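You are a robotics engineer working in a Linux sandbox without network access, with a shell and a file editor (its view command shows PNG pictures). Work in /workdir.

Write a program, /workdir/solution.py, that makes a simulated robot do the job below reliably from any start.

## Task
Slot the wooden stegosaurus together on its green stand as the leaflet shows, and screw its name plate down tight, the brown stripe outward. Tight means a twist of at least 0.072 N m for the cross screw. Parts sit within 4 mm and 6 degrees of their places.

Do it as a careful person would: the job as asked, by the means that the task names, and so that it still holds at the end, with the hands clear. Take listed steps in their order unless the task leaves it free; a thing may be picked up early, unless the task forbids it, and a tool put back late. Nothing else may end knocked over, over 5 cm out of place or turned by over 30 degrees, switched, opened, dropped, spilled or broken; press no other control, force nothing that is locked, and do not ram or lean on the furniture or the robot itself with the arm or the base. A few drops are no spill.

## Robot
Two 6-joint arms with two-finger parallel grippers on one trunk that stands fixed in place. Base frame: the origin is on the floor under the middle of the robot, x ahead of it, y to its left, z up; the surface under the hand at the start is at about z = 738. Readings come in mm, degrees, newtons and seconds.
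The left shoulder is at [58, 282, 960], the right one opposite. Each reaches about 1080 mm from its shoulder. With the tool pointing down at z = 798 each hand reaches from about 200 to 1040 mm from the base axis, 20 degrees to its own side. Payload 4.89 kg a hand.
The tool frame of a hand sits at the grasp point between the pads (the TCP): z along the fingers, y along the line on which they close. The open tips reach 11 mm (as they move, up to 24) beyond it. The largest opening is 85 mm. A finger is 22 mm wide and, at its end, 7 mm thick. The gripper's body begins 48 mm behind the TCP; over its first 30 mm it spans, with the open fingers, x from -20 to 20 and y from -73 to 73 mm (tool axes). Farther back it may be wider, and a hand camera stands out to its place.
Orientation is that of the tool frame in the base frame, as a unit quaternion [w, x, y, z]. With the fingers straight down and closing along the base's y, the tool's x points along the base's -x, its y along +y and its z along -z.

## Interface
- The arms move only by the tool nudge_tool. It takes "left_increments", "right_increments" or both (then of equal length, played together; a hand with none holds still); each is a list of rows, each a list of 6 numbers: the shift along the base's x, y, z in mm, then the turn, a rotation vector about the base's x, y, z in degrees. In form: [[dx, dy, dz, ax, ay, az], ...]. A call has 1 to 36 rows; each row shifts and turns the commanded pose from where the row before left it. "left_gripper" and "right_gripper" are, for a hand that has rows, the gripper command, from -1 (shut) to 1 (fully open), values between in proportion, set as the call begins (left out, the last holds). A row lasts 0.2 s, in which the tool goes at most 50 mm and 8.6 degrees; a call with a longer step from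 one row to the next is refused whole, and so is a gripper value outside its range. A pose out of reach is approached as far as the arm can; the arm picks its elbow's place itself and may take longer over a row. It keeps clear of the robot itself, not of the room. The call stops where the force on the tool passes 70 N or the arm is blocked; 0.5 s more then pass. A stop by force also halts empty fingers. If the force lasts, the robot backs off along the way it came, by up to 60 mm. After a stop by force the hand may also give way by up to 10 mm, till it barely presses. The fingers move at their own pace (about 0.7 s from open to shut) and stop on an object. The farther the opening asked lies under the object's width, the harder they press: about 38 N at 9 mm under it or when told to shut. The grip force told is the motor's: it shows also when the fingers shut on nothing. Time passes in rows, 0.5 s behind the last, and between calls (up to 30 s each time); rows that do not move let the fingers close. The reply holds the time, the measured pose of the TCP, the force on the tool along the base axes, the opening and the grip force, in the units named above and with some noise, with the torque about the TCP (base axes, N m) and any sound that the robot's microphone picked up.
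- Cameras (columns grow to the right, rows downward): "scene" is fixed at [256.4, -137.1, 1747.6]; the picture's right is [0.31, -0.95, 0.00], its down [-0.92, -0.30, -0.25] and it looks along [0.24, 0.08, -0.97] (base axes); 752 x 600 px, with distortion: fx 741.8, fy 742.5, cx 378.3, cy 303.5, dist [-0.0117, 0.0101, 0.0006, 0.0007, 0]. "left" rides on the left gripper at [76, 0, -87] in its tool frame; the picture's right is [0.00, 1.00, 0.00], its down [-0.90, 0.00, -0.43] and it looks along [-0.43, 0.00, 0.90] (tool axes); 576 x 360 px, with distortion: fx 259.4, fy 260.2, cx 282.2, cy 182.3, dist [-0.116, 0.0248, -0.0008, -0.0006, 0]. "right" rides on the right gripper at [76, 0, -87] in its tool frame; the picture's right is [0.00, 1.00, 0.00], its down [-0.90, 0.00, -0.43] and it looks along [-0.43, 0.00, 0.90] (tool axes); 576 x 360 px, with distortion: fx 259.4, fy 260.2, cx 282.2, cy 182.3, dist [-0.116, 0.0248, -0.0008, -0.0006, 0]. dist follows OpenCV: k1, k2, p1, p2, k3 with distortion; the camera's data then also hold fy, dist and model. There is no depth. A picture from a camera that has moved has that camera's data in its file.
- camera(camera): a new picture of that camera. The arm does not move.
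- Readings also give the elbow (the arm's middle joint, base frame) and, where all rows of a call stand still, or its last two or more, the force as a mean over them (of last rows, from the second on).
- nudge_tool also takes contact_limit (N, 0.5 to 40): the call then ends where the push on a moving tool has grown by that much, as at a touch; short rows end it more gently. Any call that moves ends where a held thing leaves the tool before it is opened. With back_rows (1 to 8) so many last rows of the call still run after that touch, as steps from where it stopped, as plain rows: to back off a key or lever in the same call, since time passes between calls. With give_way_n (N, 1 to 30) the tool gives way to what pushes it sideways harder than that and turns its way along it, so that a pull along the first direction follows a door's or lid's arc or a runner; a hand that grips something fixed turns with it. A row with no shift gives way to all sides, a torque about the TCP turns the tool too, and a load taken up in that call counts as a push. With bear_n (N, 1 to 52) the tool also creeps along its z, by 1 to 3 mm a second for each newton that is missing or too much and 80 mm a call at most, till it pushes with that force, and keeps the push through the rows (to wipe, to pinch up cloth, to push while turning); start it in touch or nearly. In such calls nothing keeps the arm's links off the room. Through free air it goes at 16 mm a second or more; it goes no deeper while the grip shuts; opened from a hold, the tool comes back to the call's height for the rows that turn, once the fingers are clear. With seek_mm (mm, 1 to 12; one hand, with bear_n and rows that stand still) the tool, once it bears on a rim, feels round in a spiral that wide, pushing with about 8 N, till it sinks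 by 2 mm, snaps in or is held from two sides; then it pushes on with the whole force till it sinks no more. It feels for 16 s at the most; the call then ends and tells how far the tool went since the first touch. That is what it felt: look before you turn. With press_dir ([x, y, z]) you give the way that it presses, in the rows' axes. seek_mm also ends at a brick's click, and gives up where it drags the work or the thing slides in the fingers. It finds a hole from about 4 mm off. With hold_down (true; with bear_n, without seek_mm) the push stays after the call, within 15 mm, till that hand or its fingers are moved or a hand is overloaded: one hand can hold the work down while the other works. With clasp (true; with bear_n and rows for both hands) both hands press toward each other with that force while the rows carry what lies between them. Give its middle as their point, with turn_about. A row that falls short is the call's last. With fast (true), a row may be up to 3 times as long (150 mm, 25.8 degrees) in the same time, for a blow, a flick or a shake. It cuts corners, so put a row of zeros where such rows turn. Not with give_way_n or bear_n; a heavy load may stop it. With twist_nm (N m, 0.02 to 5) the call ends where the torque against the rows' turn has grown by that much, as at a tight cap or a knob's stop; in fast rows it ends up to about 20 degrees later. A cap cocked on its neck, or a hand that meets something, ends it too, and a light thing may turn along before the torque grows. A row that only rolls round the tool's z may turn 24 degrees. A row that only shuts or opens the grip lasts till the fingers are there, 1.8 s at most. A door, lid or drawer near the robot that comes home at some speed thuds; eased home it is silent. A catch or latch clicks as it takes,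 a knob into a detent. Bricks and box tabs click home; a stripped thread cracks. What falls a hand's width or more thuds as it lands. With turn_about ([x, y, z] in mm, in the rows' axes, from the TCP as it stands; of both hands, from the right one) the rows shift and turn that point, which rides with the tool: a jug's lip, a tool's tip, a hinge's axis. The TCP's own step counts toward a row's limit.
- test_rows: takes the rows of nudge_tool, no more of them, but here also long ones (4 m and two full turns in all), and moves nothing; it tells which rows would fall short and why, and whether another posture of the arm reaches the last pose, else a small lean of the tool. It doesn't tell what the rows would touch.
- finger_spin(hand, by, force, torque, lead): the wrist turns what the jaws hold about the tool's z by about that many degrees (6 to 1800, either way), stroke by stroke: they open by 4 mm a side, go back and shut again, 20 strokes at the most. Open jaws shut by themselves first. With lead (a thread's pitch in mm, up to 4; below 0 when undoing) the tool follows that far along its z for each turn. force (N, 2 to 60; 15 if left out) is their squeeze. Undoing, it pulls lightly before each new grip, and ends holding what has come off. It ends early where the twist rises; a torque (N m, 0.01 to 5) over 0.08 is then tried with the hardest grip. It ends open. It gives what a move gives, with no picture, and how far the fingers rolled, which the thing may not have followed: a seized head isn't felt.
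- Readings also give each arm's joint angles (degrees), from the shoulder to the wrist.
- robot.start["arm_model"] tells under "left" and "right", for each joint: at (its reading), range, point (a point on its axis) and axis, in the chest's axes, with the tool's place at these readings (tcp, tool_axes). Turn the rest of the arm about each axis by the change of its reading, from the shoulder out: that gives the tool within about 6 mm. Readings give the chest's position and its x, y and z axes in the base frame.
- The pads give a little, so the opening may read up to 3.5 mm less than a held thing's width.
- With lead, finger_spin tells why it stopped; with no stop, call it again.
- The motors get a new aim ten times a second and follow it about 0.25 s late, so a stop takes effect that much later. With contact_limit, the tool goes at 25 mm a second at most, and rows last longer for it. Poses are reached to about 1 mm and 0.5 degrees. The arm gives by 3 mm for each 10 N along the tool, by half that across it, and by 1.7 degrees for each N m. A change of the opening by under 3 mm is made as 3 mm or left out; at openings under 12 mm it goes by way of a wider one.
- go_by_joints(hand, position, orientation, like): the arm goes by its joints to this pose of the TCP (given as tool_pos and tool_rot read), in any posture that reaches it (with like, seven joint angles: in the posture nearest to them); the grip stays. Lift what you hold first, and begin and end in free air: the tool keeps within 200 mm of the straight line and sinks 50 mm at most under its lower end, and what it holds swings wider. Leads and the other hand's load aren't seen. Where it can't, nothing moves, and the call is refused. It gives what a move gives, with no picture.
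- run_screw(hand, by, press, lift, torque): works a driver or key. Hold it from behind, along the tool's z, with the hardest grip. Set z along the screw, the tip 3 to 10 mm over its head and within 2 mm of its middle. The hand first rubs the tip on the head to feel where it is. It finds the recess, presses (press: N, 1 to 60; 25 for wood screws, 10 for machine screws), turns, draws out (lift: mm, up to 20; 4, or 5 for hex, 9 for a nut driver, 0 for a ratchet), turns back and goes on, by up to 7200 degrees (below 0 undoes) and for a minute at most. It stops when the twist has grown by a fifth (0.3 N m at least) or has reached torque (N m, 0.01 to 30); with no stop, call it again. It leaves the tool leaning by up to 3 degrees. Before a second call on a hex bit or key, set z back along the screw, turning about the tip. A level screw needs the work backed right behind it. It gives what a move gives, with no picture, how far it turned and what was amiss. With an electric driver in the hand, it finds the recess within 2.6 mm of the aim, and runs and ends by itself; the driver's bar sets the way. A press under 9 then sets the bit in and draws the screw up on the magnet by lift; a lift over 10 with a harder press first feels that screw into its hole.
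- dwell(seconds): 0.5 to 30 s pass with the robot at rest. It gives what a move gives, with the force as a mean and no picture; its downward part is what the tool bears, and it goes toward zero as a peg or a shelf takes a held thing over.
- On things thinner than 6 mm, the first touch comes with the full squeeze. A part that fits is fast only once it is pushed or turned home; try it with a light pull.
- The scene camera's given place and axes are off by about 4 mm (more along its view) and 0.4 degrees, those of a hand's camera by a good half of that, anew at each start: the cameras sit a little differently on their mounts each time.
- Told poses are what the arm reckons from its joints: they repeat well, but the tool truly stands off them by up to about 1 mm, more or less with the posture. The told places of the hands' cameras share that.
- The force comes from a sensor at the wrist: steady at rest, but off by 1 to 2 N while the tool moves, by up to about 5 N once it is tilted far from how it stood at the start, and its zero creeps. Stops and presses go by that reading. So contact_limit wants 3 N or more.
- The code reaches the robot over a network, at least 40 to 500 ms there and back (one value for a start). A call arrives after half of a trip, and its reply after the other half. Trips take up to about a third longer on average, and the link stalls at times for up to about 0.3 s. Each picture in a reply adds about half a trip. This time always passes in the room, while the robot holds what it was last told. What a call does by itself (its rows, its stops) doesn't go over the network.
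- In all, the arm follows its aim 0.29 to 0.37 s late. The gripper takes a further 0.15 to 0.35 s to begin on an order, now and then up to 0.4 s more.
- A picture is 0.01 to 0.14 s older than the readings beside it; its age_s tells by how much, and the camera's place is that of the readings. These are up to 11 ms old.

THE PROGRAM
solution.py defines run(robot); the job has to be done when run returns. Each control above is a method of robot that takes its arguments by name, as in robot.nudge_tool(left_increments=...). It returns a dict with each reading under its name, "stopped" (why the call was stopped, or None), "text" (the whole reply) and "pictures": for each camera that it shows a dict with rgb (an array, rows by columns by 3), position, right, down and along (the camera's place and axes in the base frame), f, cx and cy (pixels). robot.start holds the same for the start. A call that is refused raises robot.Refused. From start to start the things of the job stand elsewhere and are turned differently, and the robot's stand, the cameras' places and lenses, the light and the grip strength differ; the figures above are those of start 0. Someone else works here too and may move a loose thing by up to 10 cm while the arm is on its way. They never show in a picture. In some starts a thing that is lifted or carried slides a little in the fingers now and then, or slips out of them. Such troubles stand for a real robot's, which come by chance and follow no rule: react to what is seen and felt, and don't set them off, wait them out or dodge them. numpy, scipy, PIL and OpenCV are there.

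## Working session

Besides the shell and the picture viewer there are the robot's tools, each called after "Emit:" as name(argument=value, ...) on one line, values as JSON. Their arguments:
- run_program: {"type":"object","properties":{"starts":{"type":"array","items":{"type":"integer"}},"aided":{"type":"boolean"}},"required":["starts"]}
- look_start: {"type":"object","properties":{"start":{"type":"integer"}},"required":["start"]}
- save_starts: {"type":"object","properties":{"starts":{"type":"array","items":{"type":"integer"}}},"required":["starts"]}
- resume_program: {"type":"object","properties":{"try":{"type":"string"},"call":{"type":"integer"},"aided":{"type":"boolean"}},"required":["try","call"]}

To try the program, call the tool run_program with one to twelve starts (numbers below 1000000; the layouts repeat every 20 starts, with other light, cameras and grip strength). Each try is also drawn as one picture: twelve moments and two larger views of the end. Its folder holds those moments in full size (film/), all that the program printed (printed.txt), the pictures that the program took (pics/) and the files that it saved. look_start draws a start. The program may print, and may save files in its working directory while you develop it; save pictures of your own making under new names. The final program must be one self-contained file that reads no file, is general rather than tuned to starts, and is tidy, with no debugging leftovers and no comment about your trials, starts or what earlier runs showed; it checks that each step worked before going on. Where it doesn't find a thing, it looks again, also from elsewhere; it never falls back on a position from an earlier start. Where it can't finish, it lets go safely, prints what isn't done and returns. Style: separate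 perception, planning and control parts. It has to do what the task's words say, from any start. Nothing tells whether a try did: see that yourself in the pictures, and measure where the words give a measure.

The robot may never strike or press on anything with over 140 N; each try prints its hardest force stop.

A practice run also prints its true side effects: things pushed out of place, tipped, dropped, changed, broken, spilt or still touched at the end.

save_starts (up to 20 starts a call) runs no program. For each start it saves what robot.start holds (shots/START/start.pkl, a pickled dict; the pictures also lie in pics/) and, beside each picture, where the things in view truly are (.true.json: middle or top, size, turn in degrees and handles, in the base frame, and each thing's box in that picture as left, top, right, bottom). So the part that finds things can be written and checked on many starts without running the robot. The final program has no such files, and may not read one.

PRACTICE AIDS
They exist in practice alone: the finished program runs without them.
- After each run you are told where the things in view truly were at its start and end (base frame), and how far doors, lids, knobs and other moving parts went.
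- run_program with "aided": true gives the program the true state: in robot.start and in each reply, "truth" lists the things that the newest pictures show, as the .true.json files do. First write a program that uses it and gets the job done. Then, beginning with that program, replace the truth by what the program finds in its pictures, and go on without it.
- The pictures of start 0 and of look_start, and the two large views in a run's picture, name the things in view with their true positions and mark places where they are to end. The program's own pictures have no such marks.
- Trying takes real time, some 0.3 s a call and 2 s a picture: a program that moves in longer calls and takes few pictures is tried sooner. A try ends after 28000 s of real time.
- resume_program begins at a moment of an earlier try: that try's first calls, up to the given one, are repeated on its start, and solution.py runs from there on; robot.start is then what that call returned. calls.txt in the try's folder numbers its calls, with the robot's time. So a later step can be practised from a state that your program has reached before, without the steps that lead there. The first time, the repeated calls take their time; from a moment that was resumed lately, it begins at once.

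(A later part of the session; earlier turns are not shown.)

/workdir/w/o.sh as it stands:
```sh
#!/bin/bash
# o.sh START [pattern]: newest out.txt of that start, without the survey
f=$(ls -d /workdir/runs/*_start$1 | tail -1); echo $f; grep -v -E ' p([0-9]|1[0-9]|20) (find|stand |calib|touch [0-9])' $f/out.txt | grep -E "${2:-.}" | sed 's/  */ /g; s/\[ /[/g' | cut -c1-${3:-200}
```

```bash
cd /workdir/w && cat src/65_fitting.py src/70_run.py dev.py
```

```text
class Fitting:
    """Brings what an arm holds to one of its seat's goals, while the other hand's camera looks on from the side."""

    TAPS = [0.8 * np.sqrt(i) * heading(137.5 * i) for i in range(9)]
    TAP_FORCE = 5.0

    def __init__(self, rig, arm, seat, goal):
        self.rig, self.world, self.arm, self.seat, self.part = rig, rig.world, arm, seat, arm.load
        self.base, self.helper = self.world.bodies[seat.base], self.world.other(arm)
        self.place = inverse(self.base.pose) @ goal
        self.mates = [self.world.bodies[name] for name in seat.mates]
        self.attempt, self.watched, self.held_down = 0, False, False

    def goal(self, height=0.0):
        return self.base.pose @ self.place @ shift(z=height)

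    def tool(self, height, offset=np.eye(4)):
        return self.goal(height) @ offset @ inverse(self.arm.hold)

    def miss(self, point=(0, 0, 0)):
        """How far a point of the part is from where it belongs, in the part's axes."""
        return apply(inverse(self.goal()) @ self.part.pose, point) - point

    def allowed(self, force):
        """As much of a push as the work bears."""
        return min(force, 5.0) if self.part.name in COUNTERWEIGHTS and not self.held_down else force

    def state(self, what): note("  ", what, inverse(self.goal()) @ self.part.pose, self.arm.force) #DEV
    def do(self):
        self.approach()
        for self.attempt in range(3):
            self.arm.feel(self.tool(self.seat.depth + 6), 2.0)
            self.sight()
            self.hold_down()
            if self.enter() and self.press():
                self.release()
                return
            self.arm.move(raised(self.arm.pose, max(0.0, self.seat.depth + 4 - self.miss()[2])), step=2.0)
        raise Trouble(f"the {self.part.name} didn't go in")

    def approach(self):
        _TAG[0] = "put " + self.part.name #DEV
        self.rig.travel(self.arm, self.tool(self.seat.rise))
        self.arm.bound = self.tool(0)
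        self.sight(self.watch())

    def watch(self):
        """Posts the other hand where it sees the part and its joint; gives its picture, if any, in a list."""
        cloud = self.part.shape.cloud
        joint = cloud[np.abs(cloud[:, 2] - self.seat.joint) < 14]
        points = apply(self.goal(self.seat.depth + 6), np.vstack([p[::max(1, len(p) // 25)] for p in (cloud, joint)]))
        closing, distance = bearing(self.arm.pose[:3, 1]), max(160.0, 0.85 * norm(np.ptp(points, axis=0)))
        stations = [(closing + side + swing, elevation, distance * scale)
                    for swings, scale in (((0, 20, -20), 1), ((0, 20, -20), 1.35), ((40, -40, 60, -60), 1.2))
                    for elevation in (28, 42) for swing in swings for side in (0, 180)]
        self.helper.set_fingers(FULL_OPENING)
        watching = self.rig.look(self.helper, points, stations, subject=self.part)
        self.watched = bool(watching)
        return watching

    def pictures(self, watching=None):
        return [self.rig.picture(self.arm)], watching or ([self.rig.picture(self.helper)] if self.watched else [])

    def sight(self, watching=None):
        own, watching = self.pictures(watching)
        sight_in(self.arm, own, watching, self.base.root, self.mates, self.world)
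        if evidence(self.base.root, own + watching, self.world.besides()) < LIKELY:
            raise Missing(self.base.root)

    def hold_down(self):
        for name in COUNTERWEIGHTS.get(self.part.name, ()):
            if not self.held_down and self.rig.bear_on(self.helper, self.world.bodies[name], 9.0):
                self.held_down, self.watched = True, False

    def enter(self):
        """Taps on the seat, at the aim and then round it, and tells whether the part has sunk in."""
        enough, stops = self.seat.depth - 5.0, []
        for aside in self.TAPS:
            stops.append(self.tap(aside, enough, self.TAP_FORCE))
            if stops[-1] < enough or stops[-1] < max(stops) - 2:
                break
        return stops[-1] < enough or self.tap(self.TAPS[int(np.argmin(stops))], enough, 2 * self.TAP_FORCE) < enough

    def tap(self, aside, enough, force):
        self.arm.feel(self.tool(min(self.miss()[2] + 1.2, self.seat.depth + 3), shift(*aside)), 2.0)
        self.arm.feel(self.tool(enough - 1 - 0.3 * self.allowed(force), shift(*aside)), 0.6, self.allowed(force))
        self.state("tap") #DEV
        return self.miss()[2]

    def press(self):
        """Pushes the part home, rocking it if it binds, and tells whether it went."""
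        for rock, force in ((0, 12.0), (1.2, 15.0), (-1.2, 18.0)):
            pose, force = self.part.pose @ about((0, 0, self.seat.joint), turn(rock, rock)), self.allowed(force)
            self.arm.feel(raised(pose, -self.miss()[2] - 2 - 0.3 * force) @ inverse(self.arm.hold), 0.8, force)
            self.state("pressed") #DEV
            if self.miss()[2] < 2:
                break
        return self.miss()[2] < self.seat.depth - 4

    def release(self):
        self.arm.let_go()
        self.part.base = self.base
        for arm in (self.arm, self.helper)[:1 + self.held_down]:
            arm.move(raised(arm.pose, Carry.LIFT), step=10.0)
        self.check()

    def check(self):
        own, watching = self.pictures()
        fit_root(self.base.root, own, watching, self.world)
        for part in self.mates + [self.part]:
            fit_play(part, own + watching, self.world)
        note("seated", *[x for b in [self.part] + self.mates for x in (b.name, evidence(b, own + watching, self.world.besides()), inverse(SEATS[b.name].nearest(self.world, b)) @ b.pose)]); note_truth(self.part.name, *[b.name for b in self.mates]) #DEV
        if evidence(self.part, own + watching, self.world.besides()) < LIKELY:
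            raise Missing(self.part)


class RibFitting(Fitting):
    """The hand's own camera is surest along the backbone, so most taps go across it."""

    TAPS = [(0, 0), (0, 1.6), (0, -1.6), (0, 3.2), (0, -3.2), (1.5, 0), (-1.5, 0)]
    TAP_FORCE = 9.0


class LegFitting(Fitting):
    """The feet have no lead-in: leaning, they find the slot with one edge, which is then pushed to its wall and righted."""

    TAPS = [0.42 * np.sqrt(i) * heading(137.5 * i) for i in range(12)]

    def leaning(self, side, angle, across=0.0, along=0.0, height=0.0):
        lean = about((side * BOARD / 2, 0, 0), turn(y=side * angle))
        return self.tool(self.seat.depth + height, shift(side * across, along) @ lean)

    def choose_lean(self):
        for angle, alone in itertools.product((25, 18, 12), (False, True)):
            room = Room(self.world, self.arm, alone=alone)
            for side in (1, -1):
                if all(room.clearance(self.leaning(side, angle, height=z), loaded=False) > Room.MARGIN for z in (-3, 8)):
                    if alone:
                        self.rig.park(self.helper)
                        self.watched = False
                    return side, angle
        return None

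    def enter(self):
        choice = self.choose_lean()
        if not choice:
            return super().enter()
        side, angle = choice
        self.arm.move(self.leaning(side, angle, -1.7, 0, 7))
        for along in (0, 0.7, -0.7, 0, 1.4, -1.4):
            self.arm.feel(self.leaning(side, angle, -1.7, along, 2), 2.0)
            self.arm.feel(self.leaning(side, angle, -1.7, along, -4), 0.6, 3.0)
            _, along, height = self.miss((side * BOARD / 2, 0, 0)) - self.seat.depth * UP
            note("   tap", angle, along, height) #DEV
            if height < -0.036 * angle:
                break
        way = [(1, -0.7), (1, 0.3)] + [(1 - share, 1.3 + 1.2 * share) for share in np.linspace(0, 1, 11)]
        self.arm.follow([self.leaning(side, share * angle, across, along, height - 0.3) for share, across in way])
        self.arm.feel(raised(self.arm.aim, -7), 0.8, 9.0)
        self.state("rolled") #DEV
        return self.miss()[2] < self.seat.depth - 3


class BackboneFitting(Fitting):
    """The legs rock in their slots: the first notch takes its legs along till the second one is over the others."""

    def enter(self):
        notches = [inverse(self.goal()) @ legs.pose @ shift(z=legs.shape.box.high[2] - 8) for legs in self.mates]
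        (front_x, front_y), (rear_x, rear_y) = (pose[:2, 3] for pose in notches)
        in_line = shift(y=(front_y + rear_y) / 2) @ turn(z=np.degrees((rear_y - front_y) / (2 * SLOT_X)))

        def tool(height, along, drop):
            pitch = about((0, 0, self.seat.joint), turn(y=-np.degrees(drop / SLOT_X)))
            return self.tool(self.seat.depth + height, in_line @ shift(along) @ pitch)

        self.arm.feel(tool(5, front_x + SLOT_X, 2.2), 2.0)
        way = [tool(-1, front_x + SLOT_X, 2.2), tool(-1, rear_x - SLOT_X, 2.2), tool(-4, rear_x - SLOT_X, 0), tool(-9, 0, 0)]
        self.arm.follow(way, 0.7, contact_limit=11.0)
        self.state("bridge") #DEV
        return self.miss((SLOT_X, 0, self.seat.joint))[2] < self.seat.depth - 4


class PlateFitting(Fitting):
    """The plate is only laid down."""

    def watch(self):
        return []

    def enter(self):
        self.arm.feel(self.tool(2), 2.0)
        self.arm.feel(self.tool(-3), 0.6, 3.0)
        self.state("laid") #DEV
        return self.miss()[2] < 3

    def press(self):
        return True


class ScrewFitting(Fitting):
    """The screw drops as far as its thread, which the fingers then start."""

    TAPS = [0.85 * np.sqrt(i) * heading(137.5 * i) for i in range(14)]

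    def watch(self):
        return []

    def sight(self, watching=None):
        """The shiny screw shows poorly, so the first taps go by how it was gripped."""
        super().sight()
        if not self.attempt:
            self.arm.hold = self.arm.gripped

    def enter(self):
        on_plate = apply(inverse(self.place), self.place[:3, 3] * (0.8, 1, 1))
        self.arm.feel(self.tool(self.seat.depth + 6, shift(*on_plate)), 2.0)
        self.arm.feel(self.tool(0, shift(*on_plate)), 0.6, 3.0)
        self.state("gauge") #DEV
        self.arm.hold = self.arm.hold @ shift(z=self.seat.depth - self.miss()[2])
        self.arm.gripped = self.arm.hold
        for aside in self.TAPS:
            self.arm.follow([raised(self.arm.aim, 1.5), self.tool(self.seat.depth + 2, shift(*aside))], 3.0)
            self.arm.feel(self.tool(-3, shift(*aside)), 0.6, 3.5)
            self.state("tap") #DEV
            if self.miss()[2] < 1.7:
                return True
        return False

    def press(self):
        head = apply(self.part.pose, (SCREW_LENGTH - 3.5) * UP)
        upright = frame(head + finger_reach(SCREW_HEAD) * UP, -UP, self.arm.pose[:3, 1])
        self.arm.let_go()
        if self.arm.chain.solve(upright) is not None and not self.arm.feel(upright, 2.0):
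            self.arm.call("finger_spin", hand=self.arm.side, by=900, force=15, lead=THREAD_PITCH, torque=0.03)
        return True


class Tightening(Fitting):
    """Works the screwdriver that an arm holds till a screw is tight."""

    TORQUE, RECESS_DEPTH = 0.13, 4.0

    @staticmethod
    def seat_on(screw):
        return Seat("stand", raised(SEATS[screw.name].pose, SCREW_LENGTH - THREAD_DEPTH), 0, 25, (), turns=ANY_WAY)

    def do(self):
        self.approach()
        self.arm.feel(self.tool(THREAD_DEPTH + 3), 2.0)
        self.sight()
        self.rig.park(self.helper)
        self.watched = False
        for _ in range(8):
            self.arm.feel(self.tool(THREAD_DEPTH + 3), 2.0)
            reply = self.arm.call("run_screw", hand=self.arm.side, by=2400, press=10, lift=4, torque=self.TORQUE)
            self.state("driven") #DEV
            tight = "twist" in (reply["stopped"] or "") and self.miss()[2] < 2 - self.RECESS_DEPTH
            self.arm.move(raised(self.arm.pose, THREAD_DEPTH + 8 - self.miss()[2]), step=4.0)
            self.sight()
            note_truth("cross", "plate") #DEV
            if tight:
                self.arm.bound = None
                return
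        raise Trouble("a screw didn't get tight")


FITTINGS = {"name plate": PlateFitting, "screw 1": ScrewFitting, "screw 2": ScrewFitting, "screwdriver": Fitting,
            "short legs": LegFitting, "tall legs": LegFitting, "backbone": BackboneFitting, "head": Fitting}


# ======================================================================================
# The job
# ======================================================================================

class Job:
    """Works through the leaflet's steps, and through each one again until it has worked."""

    SCREWS = ("screw 1", "screw 2")
    WOODWORK = ("short legs", "tall legs", "backbone", "red rib", "orange rib", "yellow rib", "blue rib", "tail spikes", "head")
    ATTEMPTS = 7
    ATTEMPTS = 4 #DEV

    def __init__(self, robot):
        self.rig = Rig(robot)
        self.world, self.lookout = self.rig.world, Lookout(self.rig)
        self.handler = Handler(self.rig, self.lookout)
        self.steps = [("find", "kit"), ("fit", "name plate"), *itertools.product(("fit", "tighten"), self.SCREWS),
                      ("put back", "screwdriver"), *itertools.product(("fit", "check"), self.WOODWORK)]
        self.actions = {"find": lambda _: self.lookout.survey(), "fit": self.fit, "put back": self.fit,
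                        "tighten": self.tighten, "check": self.check}
        self.inspected = False

    def do(self):
        while self.steps and self.persist(*self.steps[0]):
            self.steps.pop(0)
        for action in (self.handler.unload, *[functools.partial(self.rig.park, arm) for arm in self.rig.arms * 2]):
            with contextlib.suppress(Trouble):
                action()
        self.steps = self.steps[:1] #DEV
        print("Not done: " + ", ".join(map(" ".join, self.steps)) if self.steps else "All done.")

    def persist(self, verb, name):
        for _ in range(self.ATTEMPTS):
            try:
                note("STEP", verb, name) #DEV
                self.actions[verb](name)
                return True
            except Trouble as trouble:
                note("TROUBLE", trouble) #DEV
                reason = trouble
                self.rig.back_off()
        print(f"Couldn't {verb} the {name}: {reason}.")
        return False

    def fit(self, name):
        seat = SEATS[name]
        self.lookout.locate(self.lookout.locate(seat.base).root.name)
        for mate in seat.mates:
            self.fit(mate)
        part = self.lookout.locate(name)
        if part.base is not self.world.bodies[seat.base] or not self.is_in_line(part):
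            self.inspected = False
            if any(arm.load not in (None, part) for arm in self.rig.arms):
                self.handler.unload()
            stage = self.handler.fetch(part, seat.goals(self.world), seat.rise)
            FITTINGS.get(name, RibFitting)(self.rig, stage.hand, seat, stage.pose).do()
        if name in self.WOODWORK and seat.height(self.world, part) > 2:
            self.handler.press_home(part)
            self.lookout.inspect([*map(self.world.bodies.get, seat.mates), part])
        if not self.is_in_line(part) or (name in self.WOODWORK and seat.height(self.world, part) > 3):
            raise Trouble(f"the {name} doesn't sit right")

    def is_in_line(self, part):
        seat = SEATS[part.name]
        if part.name != "name plate" or any(body.name in self.SCREWS for body in self.world.group(part.root)):
            return seat.has_entered(self.world, part)
        holes = np.array([(-HOLE_X, 0, 0), (HOLE_X, 0, 0)])
        return norm(apply(part.pose, holes) - apply(seat.nearest(self.world, part), holes)).max() < 1.2

    def tighten(self, name):
        self.lookout.locate("stand")
        seat = Tightening.seat_on(self.world.bodies[name])
        stage = self.handler.fetch(self.lookout.locate("screwdriver"), seat.goals(self.world), seat.rise)
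        Tightening(self.rig, stage.hand, seat, stage.pose).do()

    def check(self, name):
        if not self.inspected:
            self.lookout.inspect([self.world.bodies[part] for part in self.WOODWORK if self.world.bodies[part].root.name == "stand"])
            self.inspected = True
        self.fit(name)


def run(robot):
    Job(robot).do()


# ---- development wrapper ----
import pickle, time, traceback
_LOG = []; _OUT = [None]; _LAST = {}; _TAG = ['']
np.set_printoptions(precision=2, suppress=True, linewidth=170)
def pp(T): return '[%.2f %.2f %.2f | %.2f %.2f %.2f]' % (*T[:3, 3], *Rotation.from_matrix(T[:3, :3]).as_euler('xyz', degrees=True))
def note(*a):
    print('%6.1f c%d p%d' % (_LAST.get('t', 0), _Spy.n, len(_LOG)), *[pp(x) if isinstance(x, np.ndarray) and x.shape == (4, 4) else '%.2f' % x if isinstance(x, float) else x for x in a], file=_OUT[0], flush=True)
_TRUE = {'short legs': 'short leg', 'tall legs': 'tall leg', 'tail spikes': 'tail spike', 'screw 1': 'cross', 'screw 2': 'cross', 'backbone': 'dinosaur backbone'}
def note_truth(*names):
    T = [t for l in _LOG[-2:][::-1] if l['n'] >= _Spy.n - 1 for t in l['truth'] or [] if 'centre' in t]
    S = [t for t in T if t['name'] == 'dinosaur stand']; out = {}
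    for t in T:
        if any(_TRUE.get(n, n) in t['name'] for n in names):
            rel = ' rel%s' % apply(inverse(shift(*S[0]['centre']) @ turn(z=S[0]['yaw']) @ shift(z=8)), t['centre']).round() if S and t['name'] != 'dinosaur stand' else ''
            out['%s %s y%d t%d%s' % (t['name'][-9:], np.int32(t['centre']), t['yaw'], t['tilt'], rel)] = 1
    if out: note('   TRUTH', '; '.join(out))
class _Spy:
    n = 0; world = None
    def __init__(s, r): s.r = r; s.start = r.start; s.Refused = r.Refused; _LAST.update({k: v for k, v in r.start.items() if k not in ('pictures', 'truth', 'arm_model')})
    def __getattr__(s, name):
        def f(**k):
            d = getattr(s.r, name)(**k); _Spy.n += 1
            if name == 'camera':
                w = _Spy.world; pic = dict(d['pictures'][k['camera']])
                pic['rgb'] = cv2.imencode('.png', np.asarray(pic['rgb'], np.uint8))[1]
                _LOG.append(dict(tag=_TAG[0], h=k['camera'], pic=pic, st=dict(_LAST), truth=d.get('truth'), n=_Spy.n,
                                 corr={h.side: h.correction.copy() for h in w.hands} if w else None, table=w.table if w else None,
                                 bodies={n: b.pose.copy() for n, b in w.bodies.items()} if w else None,
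                                 loads={h.side: (h.load.name, h.hold.copy()) for h in w.hands if h.load}, bench=w.bench, bases={n: b.base and b.base.name for n, b in w.bodies.items()}))
            elif 't' in d:
                _LAST.update({k: v for k, v in d.items() if k not in ('pictures', 'truth', 'text')})
                h = k.get('hand') or ('left' if 'left_increments' in k else 'right')
                print('c%d' % _Spy.n, name, h, {a: np.round(np.sum(b, 0), 1).tolist() + [len(b)] if 'incr' in a else b for a, b in k.items()}, d[h + '_tool_pos'], d[h + '_contact_force'], d[h + '_torque'], d[h + '_width'], d['stopped'], d.get('heard'), file=open('calls.log', 'a'))
                ex = [l[:200] for l in d['text'].split('\n') if not l.startswith(('t:', 'left_', 'right_', 'chest')) and 'joints allow' not in l and 'as was asked' not in l]
                if ex: note('   >', name, {a: b for a, b in k.items() if 'incr' not in a}, ex)
            return d
        return f
def restore(robot, run, i):
    l = pickle.load(open('/workdir/runs/%s/log.pkl' % run, 'rb'))[i]
    st = pickle.load(open('/workdir/runs/%s/start.pkl' % run, 'rb')); robot.start = st; pickle.dump(st, open('start.pkl', 'wb'))
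    rig = Rig(robot); w = rig.world; w.table = l['table']
    for n, T in l['bodies'].items(): w.bodies[n] = Body(n, shape_of(n), T)
    for n, b in l['bases'].items(): w.bodies[n].base = w.bodies.get(b)
    w.fence_off(); now = robot.dwell(seconds=0.5)
    for a in rig.arms:
        a.correction = l['corr'][a.side]
        if a.side in l['loads']: a.load, a.hold = w.bodies[l['loads'][a.side][0]], l['loads'][a.side][1]
        a.read(now); a.aim = a.pose
    return rig
_run = run
_World = World
class World(_World):
    def __init__(s, *a): super().__init__(*a); _Spy.world = s
def run(robot):
    _OUT[0] = open('out.txt', 'w'); t = time.process_time()
    pickle.dump(dict(robot.start), open('start.pkl', 'wb'))
    try: _run(_Spy(robot))
    except Exception:
        note(traceback.format_exc()); print(traceback.format_exc()[-100:])
    finally:
        note('cpu', time.process_time() - t); pickle.dump(_LOG, open('log.pkl', 'wb'))
```

```bash
cd /workdir/w && ./o.sh 44 | head -80
```

```text
/workdir/runs/031_start44
 0.0 c0 p0 STEP find kit
 93.0 c56 p20 STEP fit name plate
 93.0 c56 p20 plan name plate right [0.00 0.00 25.05 | 180.00 0.00 0.00] 0.00
 122.1 c59 p21 hover name plate 0.72 [492.22 60.04 751.51 | -0.02 0.01 -109.17] [-0.44 -0.73 0.25 | -0.02 0.01 -0.01]
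 122.1 c59 p21 TRUTH ame plate [492 60 754] y-109 t0 rel[-47. -133. 6.]
 128.2 c62 p21 grasp name plate 22.00 22 [-0.1 -0.2 0.2]
 133.3 c66 p22 sighted [0.16 -0.37 0.01 | -0.03 0.10 -0.35] [0.41 0.64]
 136.3 c68 p23 sighted [0.27 -0.15 0.20 | -0.05 -0.22 0.59] [0.55 0.53]
 140.3 c70 p23 laid [-0.25 0.09 0.21 | -0.19 -0.17 0.16] [0.1 -0.3 -0.1]
 143.3 c73 p24 seated name plate 0.73 [-2.85 -0.06 0.09 | 0.00 0.00 0.15]
 143.3 c73 p24 TRUTH ame plate [570 -3 750] y-103 t0 rel[-3. -43. 2.]
 143.3 c73 p24 TROUBLE the name plate doesn't sit right
 145.0 c74 p24 STEP fit name plate
 145.0 c74 p24 plan name plate right [0.00 0.00 25.05 | 180.00 0.00 0.00] 0.00
 147.4 c77 p25 hover name plate 0.73 [569.64 -3.10 747.67 | 0.03 -0.17 -102.87] [0.14 0.01 0.02 | 0.01 -0.20 0.08]
 147.4 c77 p25 TRUTH ame plate [570 -3 750] y-103 t0 rel[-3. -43. 2.]
 153.5 c80 p25 grasp name plate 22.00 22 [0.3 0.3 -0.3]
 157.8 c84 p26 sighted [-0.44 -0.39 0.03 | -0.06 0.10 -0.31] [0.41 0.64]
 160.8 c86 p27 sighted [0.15 -0.14 0.08 | -0.06 -0.19 0.37] [0.52 0.53]
 164.4 c88 p27 laid [-0.02 0.03 0.27 | -0.09 -0.24 -0.15] [0.2 -0.2 0.1]
 167.5 c91 p28 seated name plate 0.73 [-2.93 -0.21 0.09 | 0.00 0.00 0.03]
 167.5 c91 p28 TRUTH ame plate [570 -3 750] y-103 t0 rel[-3. -43. 2.]
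 167.5 c91 p28 TROUBLE the name plate doesn't sit right
 169.1 c92 p28 STEP fit name plate
 169.1 c92 p28 plan name plate right [0.00 0.00 25.05 | 180.00 0.00 0.00] 0.00
 171.6 c95 p29 hover name plate 0.75 [569.45 -2.92 747.79 | 0.04 -0.15 -103.05] [0.12 -0.07 0.27 | 0.02 -0.19 0.06]
 171.6 c95 p29 TRUTH ame plate [570 -3 750] y-103 t0 rel[-3. -43. 2.]
 177.7 c98 p29 grasp name plate 22.00 22 [0.1 -0.5 -0.5]
 182.2 c102 p30 sighted [0.06 -0.58 0.16 | -0.10 -0.13 0.24] [0.6 0.66]
 185.1 c104 p31 sighted [0.17 0.19 -0.23 | 0.05 -0.06 -0.67] [0.4 0.56]
 189.1 c106 p31 laid [-0.56 -0.01 0.35 | -0.08 0.12 -0.22] [0.2 0. 0.6]
 192.4 c109 p32 seated name plate 0.74 [-2.57 -0.46 0.09 | 0.00 0.00 0.47]
 192.4 c109 p32 TRUTH ame plate [569 -4 750] y-103 t0 rel[-2. -44. 2.]
 192.4 c109 p32 TROUBLE the name plate doesn't sit right
 194.1 c110 p32 STEP fit name plate
 194.1 c110 p32 plan name plate right [0.00 0.00 25.05 | 180.00 0.00 0.00] 0.00
 196.5 c113 p33 hover name plate 0.74 [569.16 -3.07 747.76 | 0.03 -0.15 -102.56] [-0.03 -0.48 0.23 | -0.00 -0.19 0.08]
 196.5 c113 p33 TRUTH ame plate [569 -4 750] y-103 t0 rel[-2. -44. 2.]
 202.8 c116 p33 grasp name plate 22.00 22 [0.3 -1.1 0. ]
 207.2 c120 p34 sighted [0.50 -0.41 0.21 | -0.09 -0.01 0.31] [0.6 0.67]
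 210.2 c122 p35 sighted [0.02 0.00 -0.24 | 0.03 -0.08 -0.55] [0.43 0.48]
 214.2 c124 p35 laid [0.73 0.01 0.79 | 0.01 0.18 -0.02] [0.2 0.3 0.1]
 217.3 c127 p36 seated name plate 0.75 [-2.41 0.24 0.05 | 0.00 0.00 0.54]
 217.3 c127 p36 TRUTH ame plate [570 -4 750] y-103 t0 rel[-2. -43. 2.]
 217.3 c127 p36 TROUBLE the name plate doesn't sit right
 222.8 c129 p36 cpu 32.36
```

```bash
cd /workdir/w && ./o.sh 6 | head -120
```

```text
/workdir/runs/031_start6
 0.0 c0 p0 STEP find kit
 103.6 c56 p20 STEP fit name plate
 103.6 c56 p20 plan name plate left [0.00 0.00 25.05 | 180.00 0.00 180.00] 0.00
 136.6 c60 p21 hover name plate 0.65 [307.21 -10.20 760.64 | 0.00 0.04 -91.77] [-0.49 -0.42 0.06 | 0.00 0.04 0.22]
 136.6 c60 p21 TRUTH ame plate [308 -10 763] y-92 t0 rel[-72. -126. 6.]
 143.9 c63 p21 grasp name plate 22.00 22 [0.3 0.1 0.1]
 149.5 c67 p22 sighted [-1.00 -0.16 1.38 | -0.02 0.89 -0.07] [0.58 0.64]
 153.0 c69 p23 sighted [0.80 0.08 0.14 | 0.00 0.88 0.07] [0.59 0.62]
 157.7 c71 p23 laid [-0.05 0.31 1.60 | 0.09 0.03 -0.03] [0.6 0. 0.5]
 161.2 c74 p24 seated name plate 0.65 [0.22 0.34 0.04 | 0.00 0.00 0.22]
 161.2 c74 p24 TRUTH ame plate [396 -76 759] y-85 t0 rel[-0. -43. 2.]
 161.2 c74 p24 STEP fit screw 1
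 184.0 c81 p27 screw [466.41 -235.89 743.67] 0.47 [469.54 -226.83 742.12 | 0.00 -78.00 75.16]
 184.0 c81 p27 TRUTH oss screw [467 -234 744] y23 t78 rel[163. 17. -13.]; oss screw [537 -257 744] y137 t77 rel[190. 85. -13.]
 184.0 c81 p27 plan screw 1 right [23.80 0.00 1.30 | 180.00 -78.00 180.00] 0.00 left [-1.55 0.00 36.14 | -176.00 0.00 -90.00] 0.00
 192.6 c84 p28 hover screw 1 0.50 [469.83 -226.73 742.11 | 0.00 -78.00 74.46] [0.03 -0.25 -0.16 | -0.69 0.00 -0.15]
 192.6 c84 p28 TRUTH oss screw [467 -234 744] y23 t78 rel[163. 17. -13.]; oss screw [537 -257 744] y137 t77 rel[190. 85. -13.]
 200.0 c87 p28 low False -0.66 -0.04
 202.8 c89 p28 grasp screw 1 4.00 4.00 [-0.5 -0.2 -0.2]
 218.0 c96 p30 offered [-0.63 0.00 1.57 | 0.07 -0.16 -0.09] [0.32 0.12]
 225.4 c99 p30 grasp screw 1 8.80 9.00 [-0.5 -2.7 1.8]
 235.9 c104 p31 sighted [-0.51 -0.86 -0.56 | -0.23 1.38 -0.06] [0.31 0.64 0.46] [0.93 0.88 0.01 | -0.00 0.00 0.12]
 238.8 c106 p32 sighted [-0.24 -0.09 -0.00 | -0.14 0.78 -0.08] [0.23 0.64 0.38] [1.13 1.19 0.01 | 0.00 0.00 0.65]
 244.3 c108 p32 gauge [4.54 5.31 8.32 | -0.02 0.13 -0.06] [0.1 -0.5 0.2]
 248.7 c110 p32 tap [-0.12 -0.49 6.90 | -0.02 0.13 -0.06] [0.5 -0.3 0. ]
 252.8 c112 p32 tap [-0.56 0.18 6.90 | -0.02 0.13 -0.06] [0.1 0. -0.1]
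 254.2 c113 p32 > nudge_tool {} ['stopped in row 3 (left hand): the held thing left the tool; the commanded pose is now the measured one']
 254.2 c113 p32 TROUBLE the screw 1 isn't where it was
 258.4 c115 p32 STEP fit screw 1
 258.4 c115 p32 plan name plate left [0.00 0.00 25.05 | 180.00 0.00 180.00] 0.00
 262.7 c118 p33 hover name plate 0.61 [395.88 -76.48 756.83 | 0.06 0.14 -85.00] [-0.32 -1.00 0.11 | 0.01 0.13 -0.23]
 262.7 c118 p33 TRUTH ame plate [396 -76 759] y-85 t0 rel[-0. -43. 2.]
 269.8 c121 p33 grasp name plate 22.00 22 [-0.1 0.1 0.3]
 274.7 c125 p34 sighted [-0.71 -0.06 1.09 | -0.02 0.40 -0.06] [0.53 0.64]
 278.1 c127 p35 sighted [0.84 -0.00 -1.26 | 0.01 -0.45 0.28] [0.4 0.64]
 282.2 c129 p35 laid [-0.19 0.36 0.45 | 0.01 -0.13 0.04] [0.1 0.4 0.9]
 285.9 c132 p36 seated name plate 0.63 [-0.27 0.83 0.05 | 0.00 0.00 0.30]
 285.9 c132 p36 TRUTH ame plate [397 -76 759] y-85 t0 rel[0. -42. 2.]
 327.1 c146 p42 screw [247.07 59.19 743.67] 0.20 [257.37 61.28 742.01 | -0.00 -78.00 2.51]
 327.1 c146 p42 TRUTH oss screw [391 -41 764] y166 t80 rel[-35. -46. 7.]; oss screw [537 -257 744] y137 t77 rel[190. 85. -13.]
 342.4 c150 p43 > nudge_tool {} ["right hand out of reach, approached as far as the arm can: row 8 (row 8: the arm would meet the robot's body; short by 1.0 mm and 4.0 degrees)"]
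 346.3 c151 p43 > nudge_tool {} ["right hand out of reach, approached as far as the arm can: row 13 (row 13: the arm would meet the robot's body; short by 2.0 mm and 8.0 degrees)"]
 346.3 c151 p43 screw [176.57 -105.81 743.67] 0.16 [184.06 -109.90 742.02 | 0.00 -78.00 -29.92]
 360.9 c157 p46 screw [245.57 -105.81 743.67] 0.22 [241.57 -111.04 742.06 | -0.00 -78.00 -92.66]
 360.9 c157 p46 TRUTH oss screw [391 -41 764] y166 t80 rel[-35. -46. 7.]; oss screw [537 -257 744] y137 t77 rel[190. 85. -13.]
 377.0 c164 p49 screw [422.57 50.19 743.67] 0.17 [427.69 49.18 741.99 | -0.00 -78.00 -31.36]
 377.0 c164 p49 TRUTH oss screw [391 -41 764] y166 t80 rel[-35. -46. 7.]; oss screw [537 -257 744] y137 t77 rel[190. 85. -13.]
 422.4 c189 p60 > nudge_tool {} ["left hand out of reach, approached as far as the arm can: row 5 (row 5: the arm would meet the robot's body; short by 1.0 mm and 5.0 degrees)"]
 425.0 c190 p60 > nudge_tool {} ["left hand out of reach, approached as far as the arm can: row 7 (row 7: the arm would meet the robot's body; short by 2.0 mm and 6.0 degrees)"]
 425.0 c190 p60 screw [167.63 73.46 743.67] 0.25 [176.01 75.22 742.02 | 0.00 -78.00 5.65]
 425.0 c190 p60 plan screw 1 right [23.80 0.00 1.30 | 180.00 -78.00 180.00] 0.00 left [-1.55 0.00 36.14 | -176.00 0.00 -90.00] 0.00
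 437.6 c194 p61 hover screw 1 0.10 [176.17 73.24 742.01 | -0.00 -78.00 2.45] [-0.01 -1.98 0.03 | -3.12 -0.02 -0.66]
 437.6 c194 p61 TRUTH oss screw [391 -41 764] y166 t80 rel[-35. -46. 7.]; oss screw [537 -257 744] y137 t77 rel[190. 85. -13.]
 437.6 c194 p61 TROUBLE the screw 1 isn't where it was
 443.7 c197 p61 STEP fit screw 1
 466.7 c207 p65 > nudge_tool {} ["left hand out of reach, approached as far as the arm can: row 5 (row 5: the arm would meet the robot's body; short by 1.0 mm and 7.0 degrees)"]
 470.7 c208 p65 > nudge_tool {} ["left hand out of reach, approached as far as the arm can: row 13 (row 13: the arm would meet the robot's body; short by 3.0 mm and 8.0 degrees)"]
 470.7 c208 p65 screw [182.35 166.41 743.67] 0.25 [188.88 174.61 742.07 | -0.00 -78.00 84.12]
 470.7 c208 p65 plan screw 1 right [23.80 0.00 1.30 | 180.00 -78.00 180.00] 0.00 left [-1.55 0.00 36.14 | -176.00 0.00 -90.00] 0.00
 477.5 c210 p65 TROUBLE the right arm has no free way
 481.9 c212 p65 STEP fit screw 1
 481.9 c212 p65 plan screw 1 right [23.80 0.00 1.30 | 180.00 -78.00 180.00] 0.00 left [-1.55 0.00 36.14 | -176.00 0.00 -90.00] 0.00
 484.6 c213 p65 TROUBLE the right arm has no free way
 489.1 c215 p65 cpu 59.73
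```

```bash
cd /workdir/w && cat v.py z.py lib.py ed.py; python v.py 44 "22,23,24,25" 1 2
```

```text
"""v.py START idx,idx,... [k] [n] : pictures of the newest run of a start with the logged bodies drawn"""
from lib import *
import sys
r=sys.argv[1] if '_' in sys.argv[1] else sorted(glob.glob('/workdir/runs/*_start'+sys.argv[1]))[-1].split('/')[-1]
L=log(r);k=float(sys.argv[3]) if len(sys.argv)>3 else 1;ims=[]
for i in eval('['+sys.argv[2]+']'):
    l=L[i];p=mkpic(l);im=cv2.resize(np.clip(p.rgb,0,255).astype(np.uint8),None,fx=k,fy=k,interpolation=cv2.INTER_CUBIC if k>1 else cv2.INTER_AREA)
    B=[Body(n,shape_of(n),T) for n,T in l['bodies'].items()]
    if len(sys.argv)<6:
      for t in traces_of(B,[p],B,1):
        for x,y in np.round((t.pixels+.5)*k-.5).astype(int): im[y,x]=(255,0,255)
    cv2.putText(im,'%d %s %s'%(i,l['h'][0],l['tag']),(4,16),0,.55,(255,255,0),2);ims.append(im)
save('a',grid(ims,int(sys.argv[4]) if len(sys.argv)>4 else 3))
"""z.py "START:idx:name[:half]" ... : zooms round a logged body; plain and with overlay"""
from lib import *
import sys
def newest(s): return s if '_' in s else sorted(glob.glob('/workdir/runs/*_start'+s))[-1].split('/')[-1]
ims=[];Ls={}
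for a in sys.argv[2:]:
    s,idx,n,*h=a.split(':');h=int(h[0]) if h else 36;k=360/(2*h);L=Ls.get(s) or Ls.setdefault(s,log(newest(s)))
    for i in eval('['+idx+']'):
        l=L[i];p=mkpic(l);T=shift(*eval(n)) if n[0].isdigit() else next(m['bodies'][n] for m in L[i:] if n in m['bodies']);nn='screw' if n[0].isdigit() else n;b=Body(nn,shape_of(nn),T);c=np.round(p.project(b.middle)).astype(int)
        im=np.pad(np.clip(p.rgb,0,255).astype(np.uint8),((400,400),(400,400),(0,0)))[c[1]-h+400:c[1]+h+400,c[0]-h+400:c[0]+h+400]
        im=cv2.resize(im,(360,360),interpolation=cv2.INTER_CUBIC)
        for t in traces_of([b],[p],[b],1):
            for x,y in np.round((t.pixels-c+h+.5)*k-.5).astype(int):
                if 0<=x<359 and 0<=y<359: im[y:y+1+(h<50),x:x+1+(h<50)]=(255,0,255)
        cv2.putText(im,'%s:%d %s'%(s,i,l['h'][0]),(4,16),0,.55,(255,255,0),2);ims.append(im)
save('a',grid(ims,int(sys.argv[1])))
import glob as _g
from u import *
for _f in sorted(_g.glob('/workdir/w/src/*.py')): exec(compile(open(_f).read(),_f,'exec'))
np.set_printoptions(precision=2,suppress=True,linewidth=170)
def mkpic(l,corr=None):
    sc=[];corr=corr or l.get('corr')
    for h in('left','right'):
        T=tool(l,h);B=hand_blocks(float(np.clip(round(l['st'][h+'_width']),0,85)))
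        if h==l['h']:B=B[:-3]
        sc+=[(b.moved(T),(.4 if i<2 else 2) if h==l['h'] else (.8 if i<2 else 2.5)) for i,b in enumerate(B)]
    p=Picture(l['pic'],corr[l['h']] if corr else np.eye(4),sc);p.h=l['h'];return p
NAMES={'dinosaur stand':'stand','short leg frame':'short legs','tall leg frame':'tall legs','tail spike piece':'tail spikes','dinosaur backbone':'backbone','dinosaur head':'head','stubby screwdriver':'screwdriver','stegosaurus leaflet':'leaflet','cross screw':'screw'}
def true_bodies(L):
    B={}
    for l in L:
        for t in l['truth'] or []:
            n=NAMES.get(t['name'],t['name']);y=t['yaw']
            if n=='slotted stand': n='long rack' if t['size'][1]>150 else 'short rack';y+=90
            if n not in SHAPES: continue
            s=SHAPES[n];T=shift(*t['centre'])@turn(z=y)@shift(*-s.middle)
            if n=='screwdriver': T=shift(*-4*heading(y)-UP)@T@turn(z=15)
            if n=='screw':
                T=shift(*t['centre'])@turn(z=y);n='screw 1' if 'screw 1' not in B or gap(B['screw 1'].pose,T)[0]<5 else 'screw 2'
            B[n]=Body(n,s,T)
    return B
def note(*a): pass
S14=['014_start%d'%s for s in(21,23,24,28,29,31,33,35,37,38)]
def overlay(p,bodies,others=(),k=3,pad=12,maxw=760):
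    tr=traces_of(bodies,[p],{*bodies,*others},3)
    if not tr: return np.zeros((10,10,3),np.uint8)
    px=np.vstack([t.pixels for t in tr]);lo=np.maximum(px.min(0)-pad,0).astype(int);hi=np.minimum(px.max(0)+pad,p.size).astype(int)
    k=min(k,maxw/max(hi-lo))
    im=cv2.resize(np.clip(p.rgb,0,255).astype(np.uint8)[lo[1]:hi[1],lo[0]:hi[0]],None,fx=k,fy=k,interpolation=cv2.INTER_CUBIC)
    for t in tr:
        o,m=t.nearest(1.)
        for q,oo,mm in zip(t.pixels,o,m):
            c=(0,255,0) if abs(oo)<.5 and mm>.25 else (255,255,0) if abs(oo)<1 and mm>.25 else (255,0,255)
            x,y=np.round((q-lo+.5)*k-.5).astype(int); im[max(y,0):y+2,max(x,0):x+2]=c
    return im
def pp(T): return '[%.2f %.2f %.2f | %.2f %.2f %.2f]'%(*T[:3,3],*Rotation.from_matrix(T[:3,:3]).as_euler('xyz',degrees=True))
def face(l,name,ur,vr,res=.15,gain=1.,axis=0,T=None):
    """rectified view of a flat part's near face; axis = its thin axis"""
    p=mkpic(l);T=l['bodies'][name] if T is None else T
    A,B=np.meshgrid(np.arange(*ur,res),np.arange(vr[1],vr[0],-res));s=2.5*np.sign(apply(inverse(T),p.eye)[axis])
    P=np.dstack([A*0+s,A,B] if axis==0 else [A,A*0+s,B])
    im=np.clip(cv2.remap(p.rgb,np.float32(p.project(apply(T,P))),None,cv2.INTER_CUBIC)*gain,0,255).astype(np.uint8)
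    S=shape_of(name).points
    for q in S[np.abs(S[:,axis]-s)<.01]: cv2.circle(im,(int((q[1-axis]-ur[0])/res),int((vr[1]-q[2])/res)),1,(255,0,255),-1)
    return im
"""ed helper: sub(file, old, new) ; cut(file, start, end, new) replaces from start up to (not including) end"""
import glob
def _f(n): return glob.glob('/workdir/w/src/%s*'%n)[0] if n[0].isdigit() else '/workdir/w/'+n
def sub(n,a,b):
    s=open(_f(n)).read(); assert s.count(a)==1,(n,a,s.count(a)); open(_f(n),'w').write(s.replace(a,b))
def cut(n,a,e,b):
    s=open(_f(n)).read(); assert s.count(a)==1,(n,a,s.count(a)); i=s.index(a); j=s.index(e,i+1) if e else len(s); open(_f(n),'w').write(s[:i]+b+s[j:])
```

View /workdir/w/a.png

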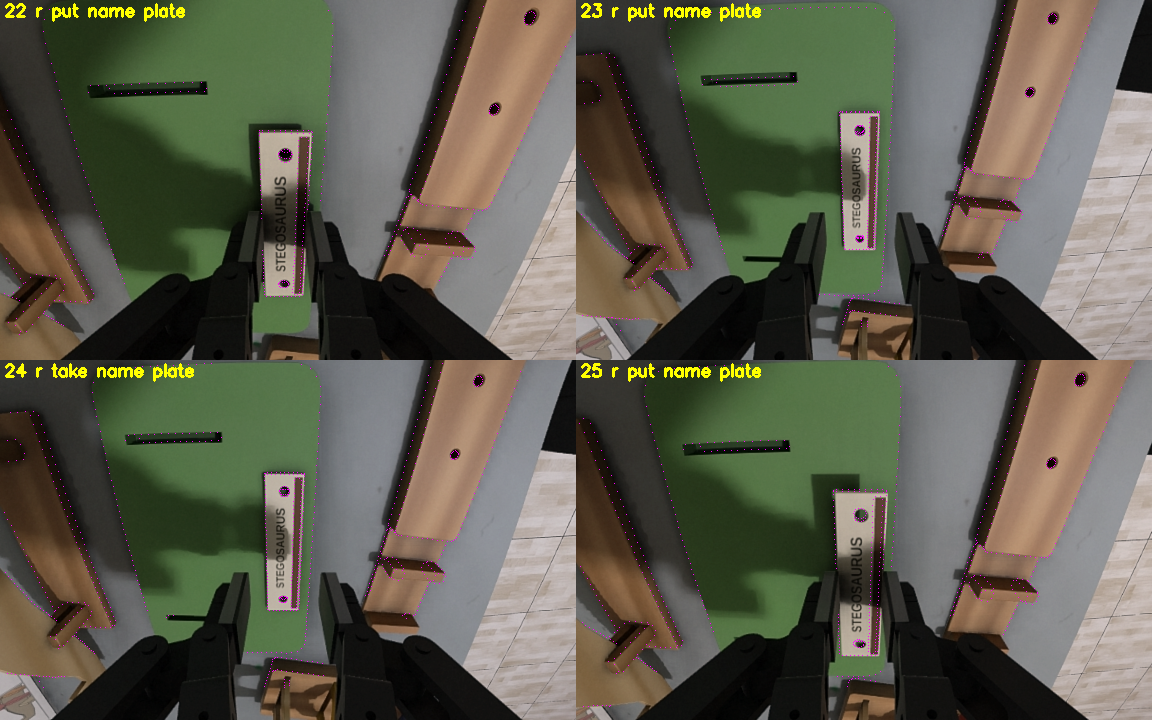

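```bash
cd /workdir/w && sed -n '/^c9[4-9] /p;/^c10[0-9] /p;/^c11[0-4] /p' ../runs/031_start6/calls.log | cut -c1-260; python z.py 4 "6:28,29,30,31:screw 1:36" "6:28,29,30,31:screw 1:90"
```

```text
c94 nudge_tool left {'left_increments': [9.0, -484.2, -173.2, -40.7, -1.7, -4.2, 14]} [438.1, -3.6, 907.1] [0.7, 0.2, -0.3] [-0.13, 0.08, -0.11] 18.7 None None
c97 nudge_tool left {'left_increments': [0.2, -7.0, -8.9, -0.2, -0.1, -0.1, 4], 'contact_limit': 4.0} [439.3, -10.0, 898.2] [0.8, 0.2, -0.3] [-0.12, 0.09, -0.12] 18.7 None None
c98 nudge_tool left {'left_increments': [0.0, -18.1, -20.5, -0.0, -0.0, -0.0, 11], 'contact_limit': 4.0} [439.4, -28.4, 877.1] [0.8, 0.1, 0.0] [-0.08, 0.1, -0.12] 18.7 None None
c99 nudge_tool left {'left_increments': [0.0, 0.0, 0.0, 0.0, 0.0, 0.0, 1], 'left_gripper': -1.0} [438.9, -29.3, 878.0] [-0.5, -2.7, 1.8] [-0.22, 0.07, -0.11] 8.8 None None
c100 nudge_tool right {'right_increments': [0.0, 0.0, 0.0, 0.0, 0.0, 0.0, 1], 'right_gripper': -0.6} [439.2, -72.1, 865.0] [-0.1, -2.1, -1.0] [0.28, -0.04, -0.01] 16.7 None None
c101 nudge_tool right {'right_increments': [0.7, -26.8, 30.6, -0.0, 0.4, 0.1, 6]} [439.3, -98.7, 895.6] [-0.4, -1.5, -0.8] [0.21, -0.07, -0.05] 16.7 None None
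c102 nudge_tool right {'right_increments': [-9.4, -381.5, 185.1, -47.1, -29.6, 79.6, 15]} [429.1, -481.3, 1080.7] [0.1, 0.3, -0.4] [-0.07, 0.03, -0.01] 16.7 None None
c103 nudge_tool left {'left_increments': [-45.6, -8.0, -63.6, 36.3, -11.4, -38.8, 9]} [393.1, -36.2, 813.0] [0.0, 0.0, 0.3] [0.0, 0.01, 0.0] 8.8 None None
c105 nudge_tool left {'left_increments': [-0.0, -0.1, -10.5, 0.0, -0.1, 0.1, 7], 'contact_limit': 4.0} [393.2, -36.6, 802.2] [0.1, 0.3, 0.1] [-0.04, 0.02, 0.01] 8.8 None None
c107 nudge_tool left {'left_increments': [0.7, -7.4, -0.0, -0.0, 0.0, -0.1, 5], 'contact_limit': 4.0} [394.6, -43.4, 802.0] [0.1, 0.2, 0.1] [-0.04, 0.03, -0.01] 8.8 None None
c108 nudge_tool left {'left_increments': [-0.1, -0.2, -12.8, -0.0, 0.0, 0.0, 23], 'contact_limit': 3.0} [394.5, -43.5, 798.2] [0.1, -0.5, 0.2] [0.03, 0.01, -0.01] 8.8 stopped in row 11 (left hand): the force on the tool changed by as much as was asked; the com
c109 nudge_tool left {'left_increments': [-0.8, 7.3, 2.1, -0.0, 0.0, 0.0, 5]} [393.1, -36.3, 800.5] [0.0, -0.3, -0.1] [0.04, 0.0, 0.0] 8.8 None None
c110 nudge_tool left {'left_increments': [0.1, -0.1, -12.1, -0.0, 0.0, 0.0, 22], 'contact_limit': 3.5} [393.1, -36.2, 798.1] [0.5, -0.3, 0.0] [0.03, 0.05, 0.0] 8.8 stopped in row 8 (left hand): the force on the tool changed by as much as was asked; the command
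c111 nudge_tool left {'left_increments': [1.0, -0.0, 2.2, -0.0, 0.0, 0.0, 3]} [394.0, -36.2, 800.3] [0.3, 0.0, 0.1] [-0.01, 0.04, -0.01] 8.8 None None
c112 nudge_tool left {'left_increments': [0.1, -0.1, -12.0, -0.0, 0.0, 0.0, 22], 'contact_limit': 3.5} [393.9, -36.3, 798.1] [0.1, 0.0, -0.1] [0.0, 0.01, 0.0] 8.8 stopped in row 8 (left hand): the force on the tool changed by as much as was asked; the commande
c113 nudge_tool left {'left_increments': [-1.7, 0.5, 2.2, -0.0, 0.0, 0.0, 3]} [392.9, -36.1, 800.2] [0.2, 0.1, -0.1] [-0.02, 0.02, -0.01] 0.0 stopped in row 3 (left hand): the held thing left the tool; the commanded pose is now the measured one None
c114 nudge_tool left {'left_increments': [0.0, 0.0, 30.0, 0.0, 0.0, 0.0, 9], 'contact_limit': 15.0} [392.6, -36.2, 830.8] [0.5, -0.5, -0.2] [0.06, 0.09, -0.03] 0.0 None None
```

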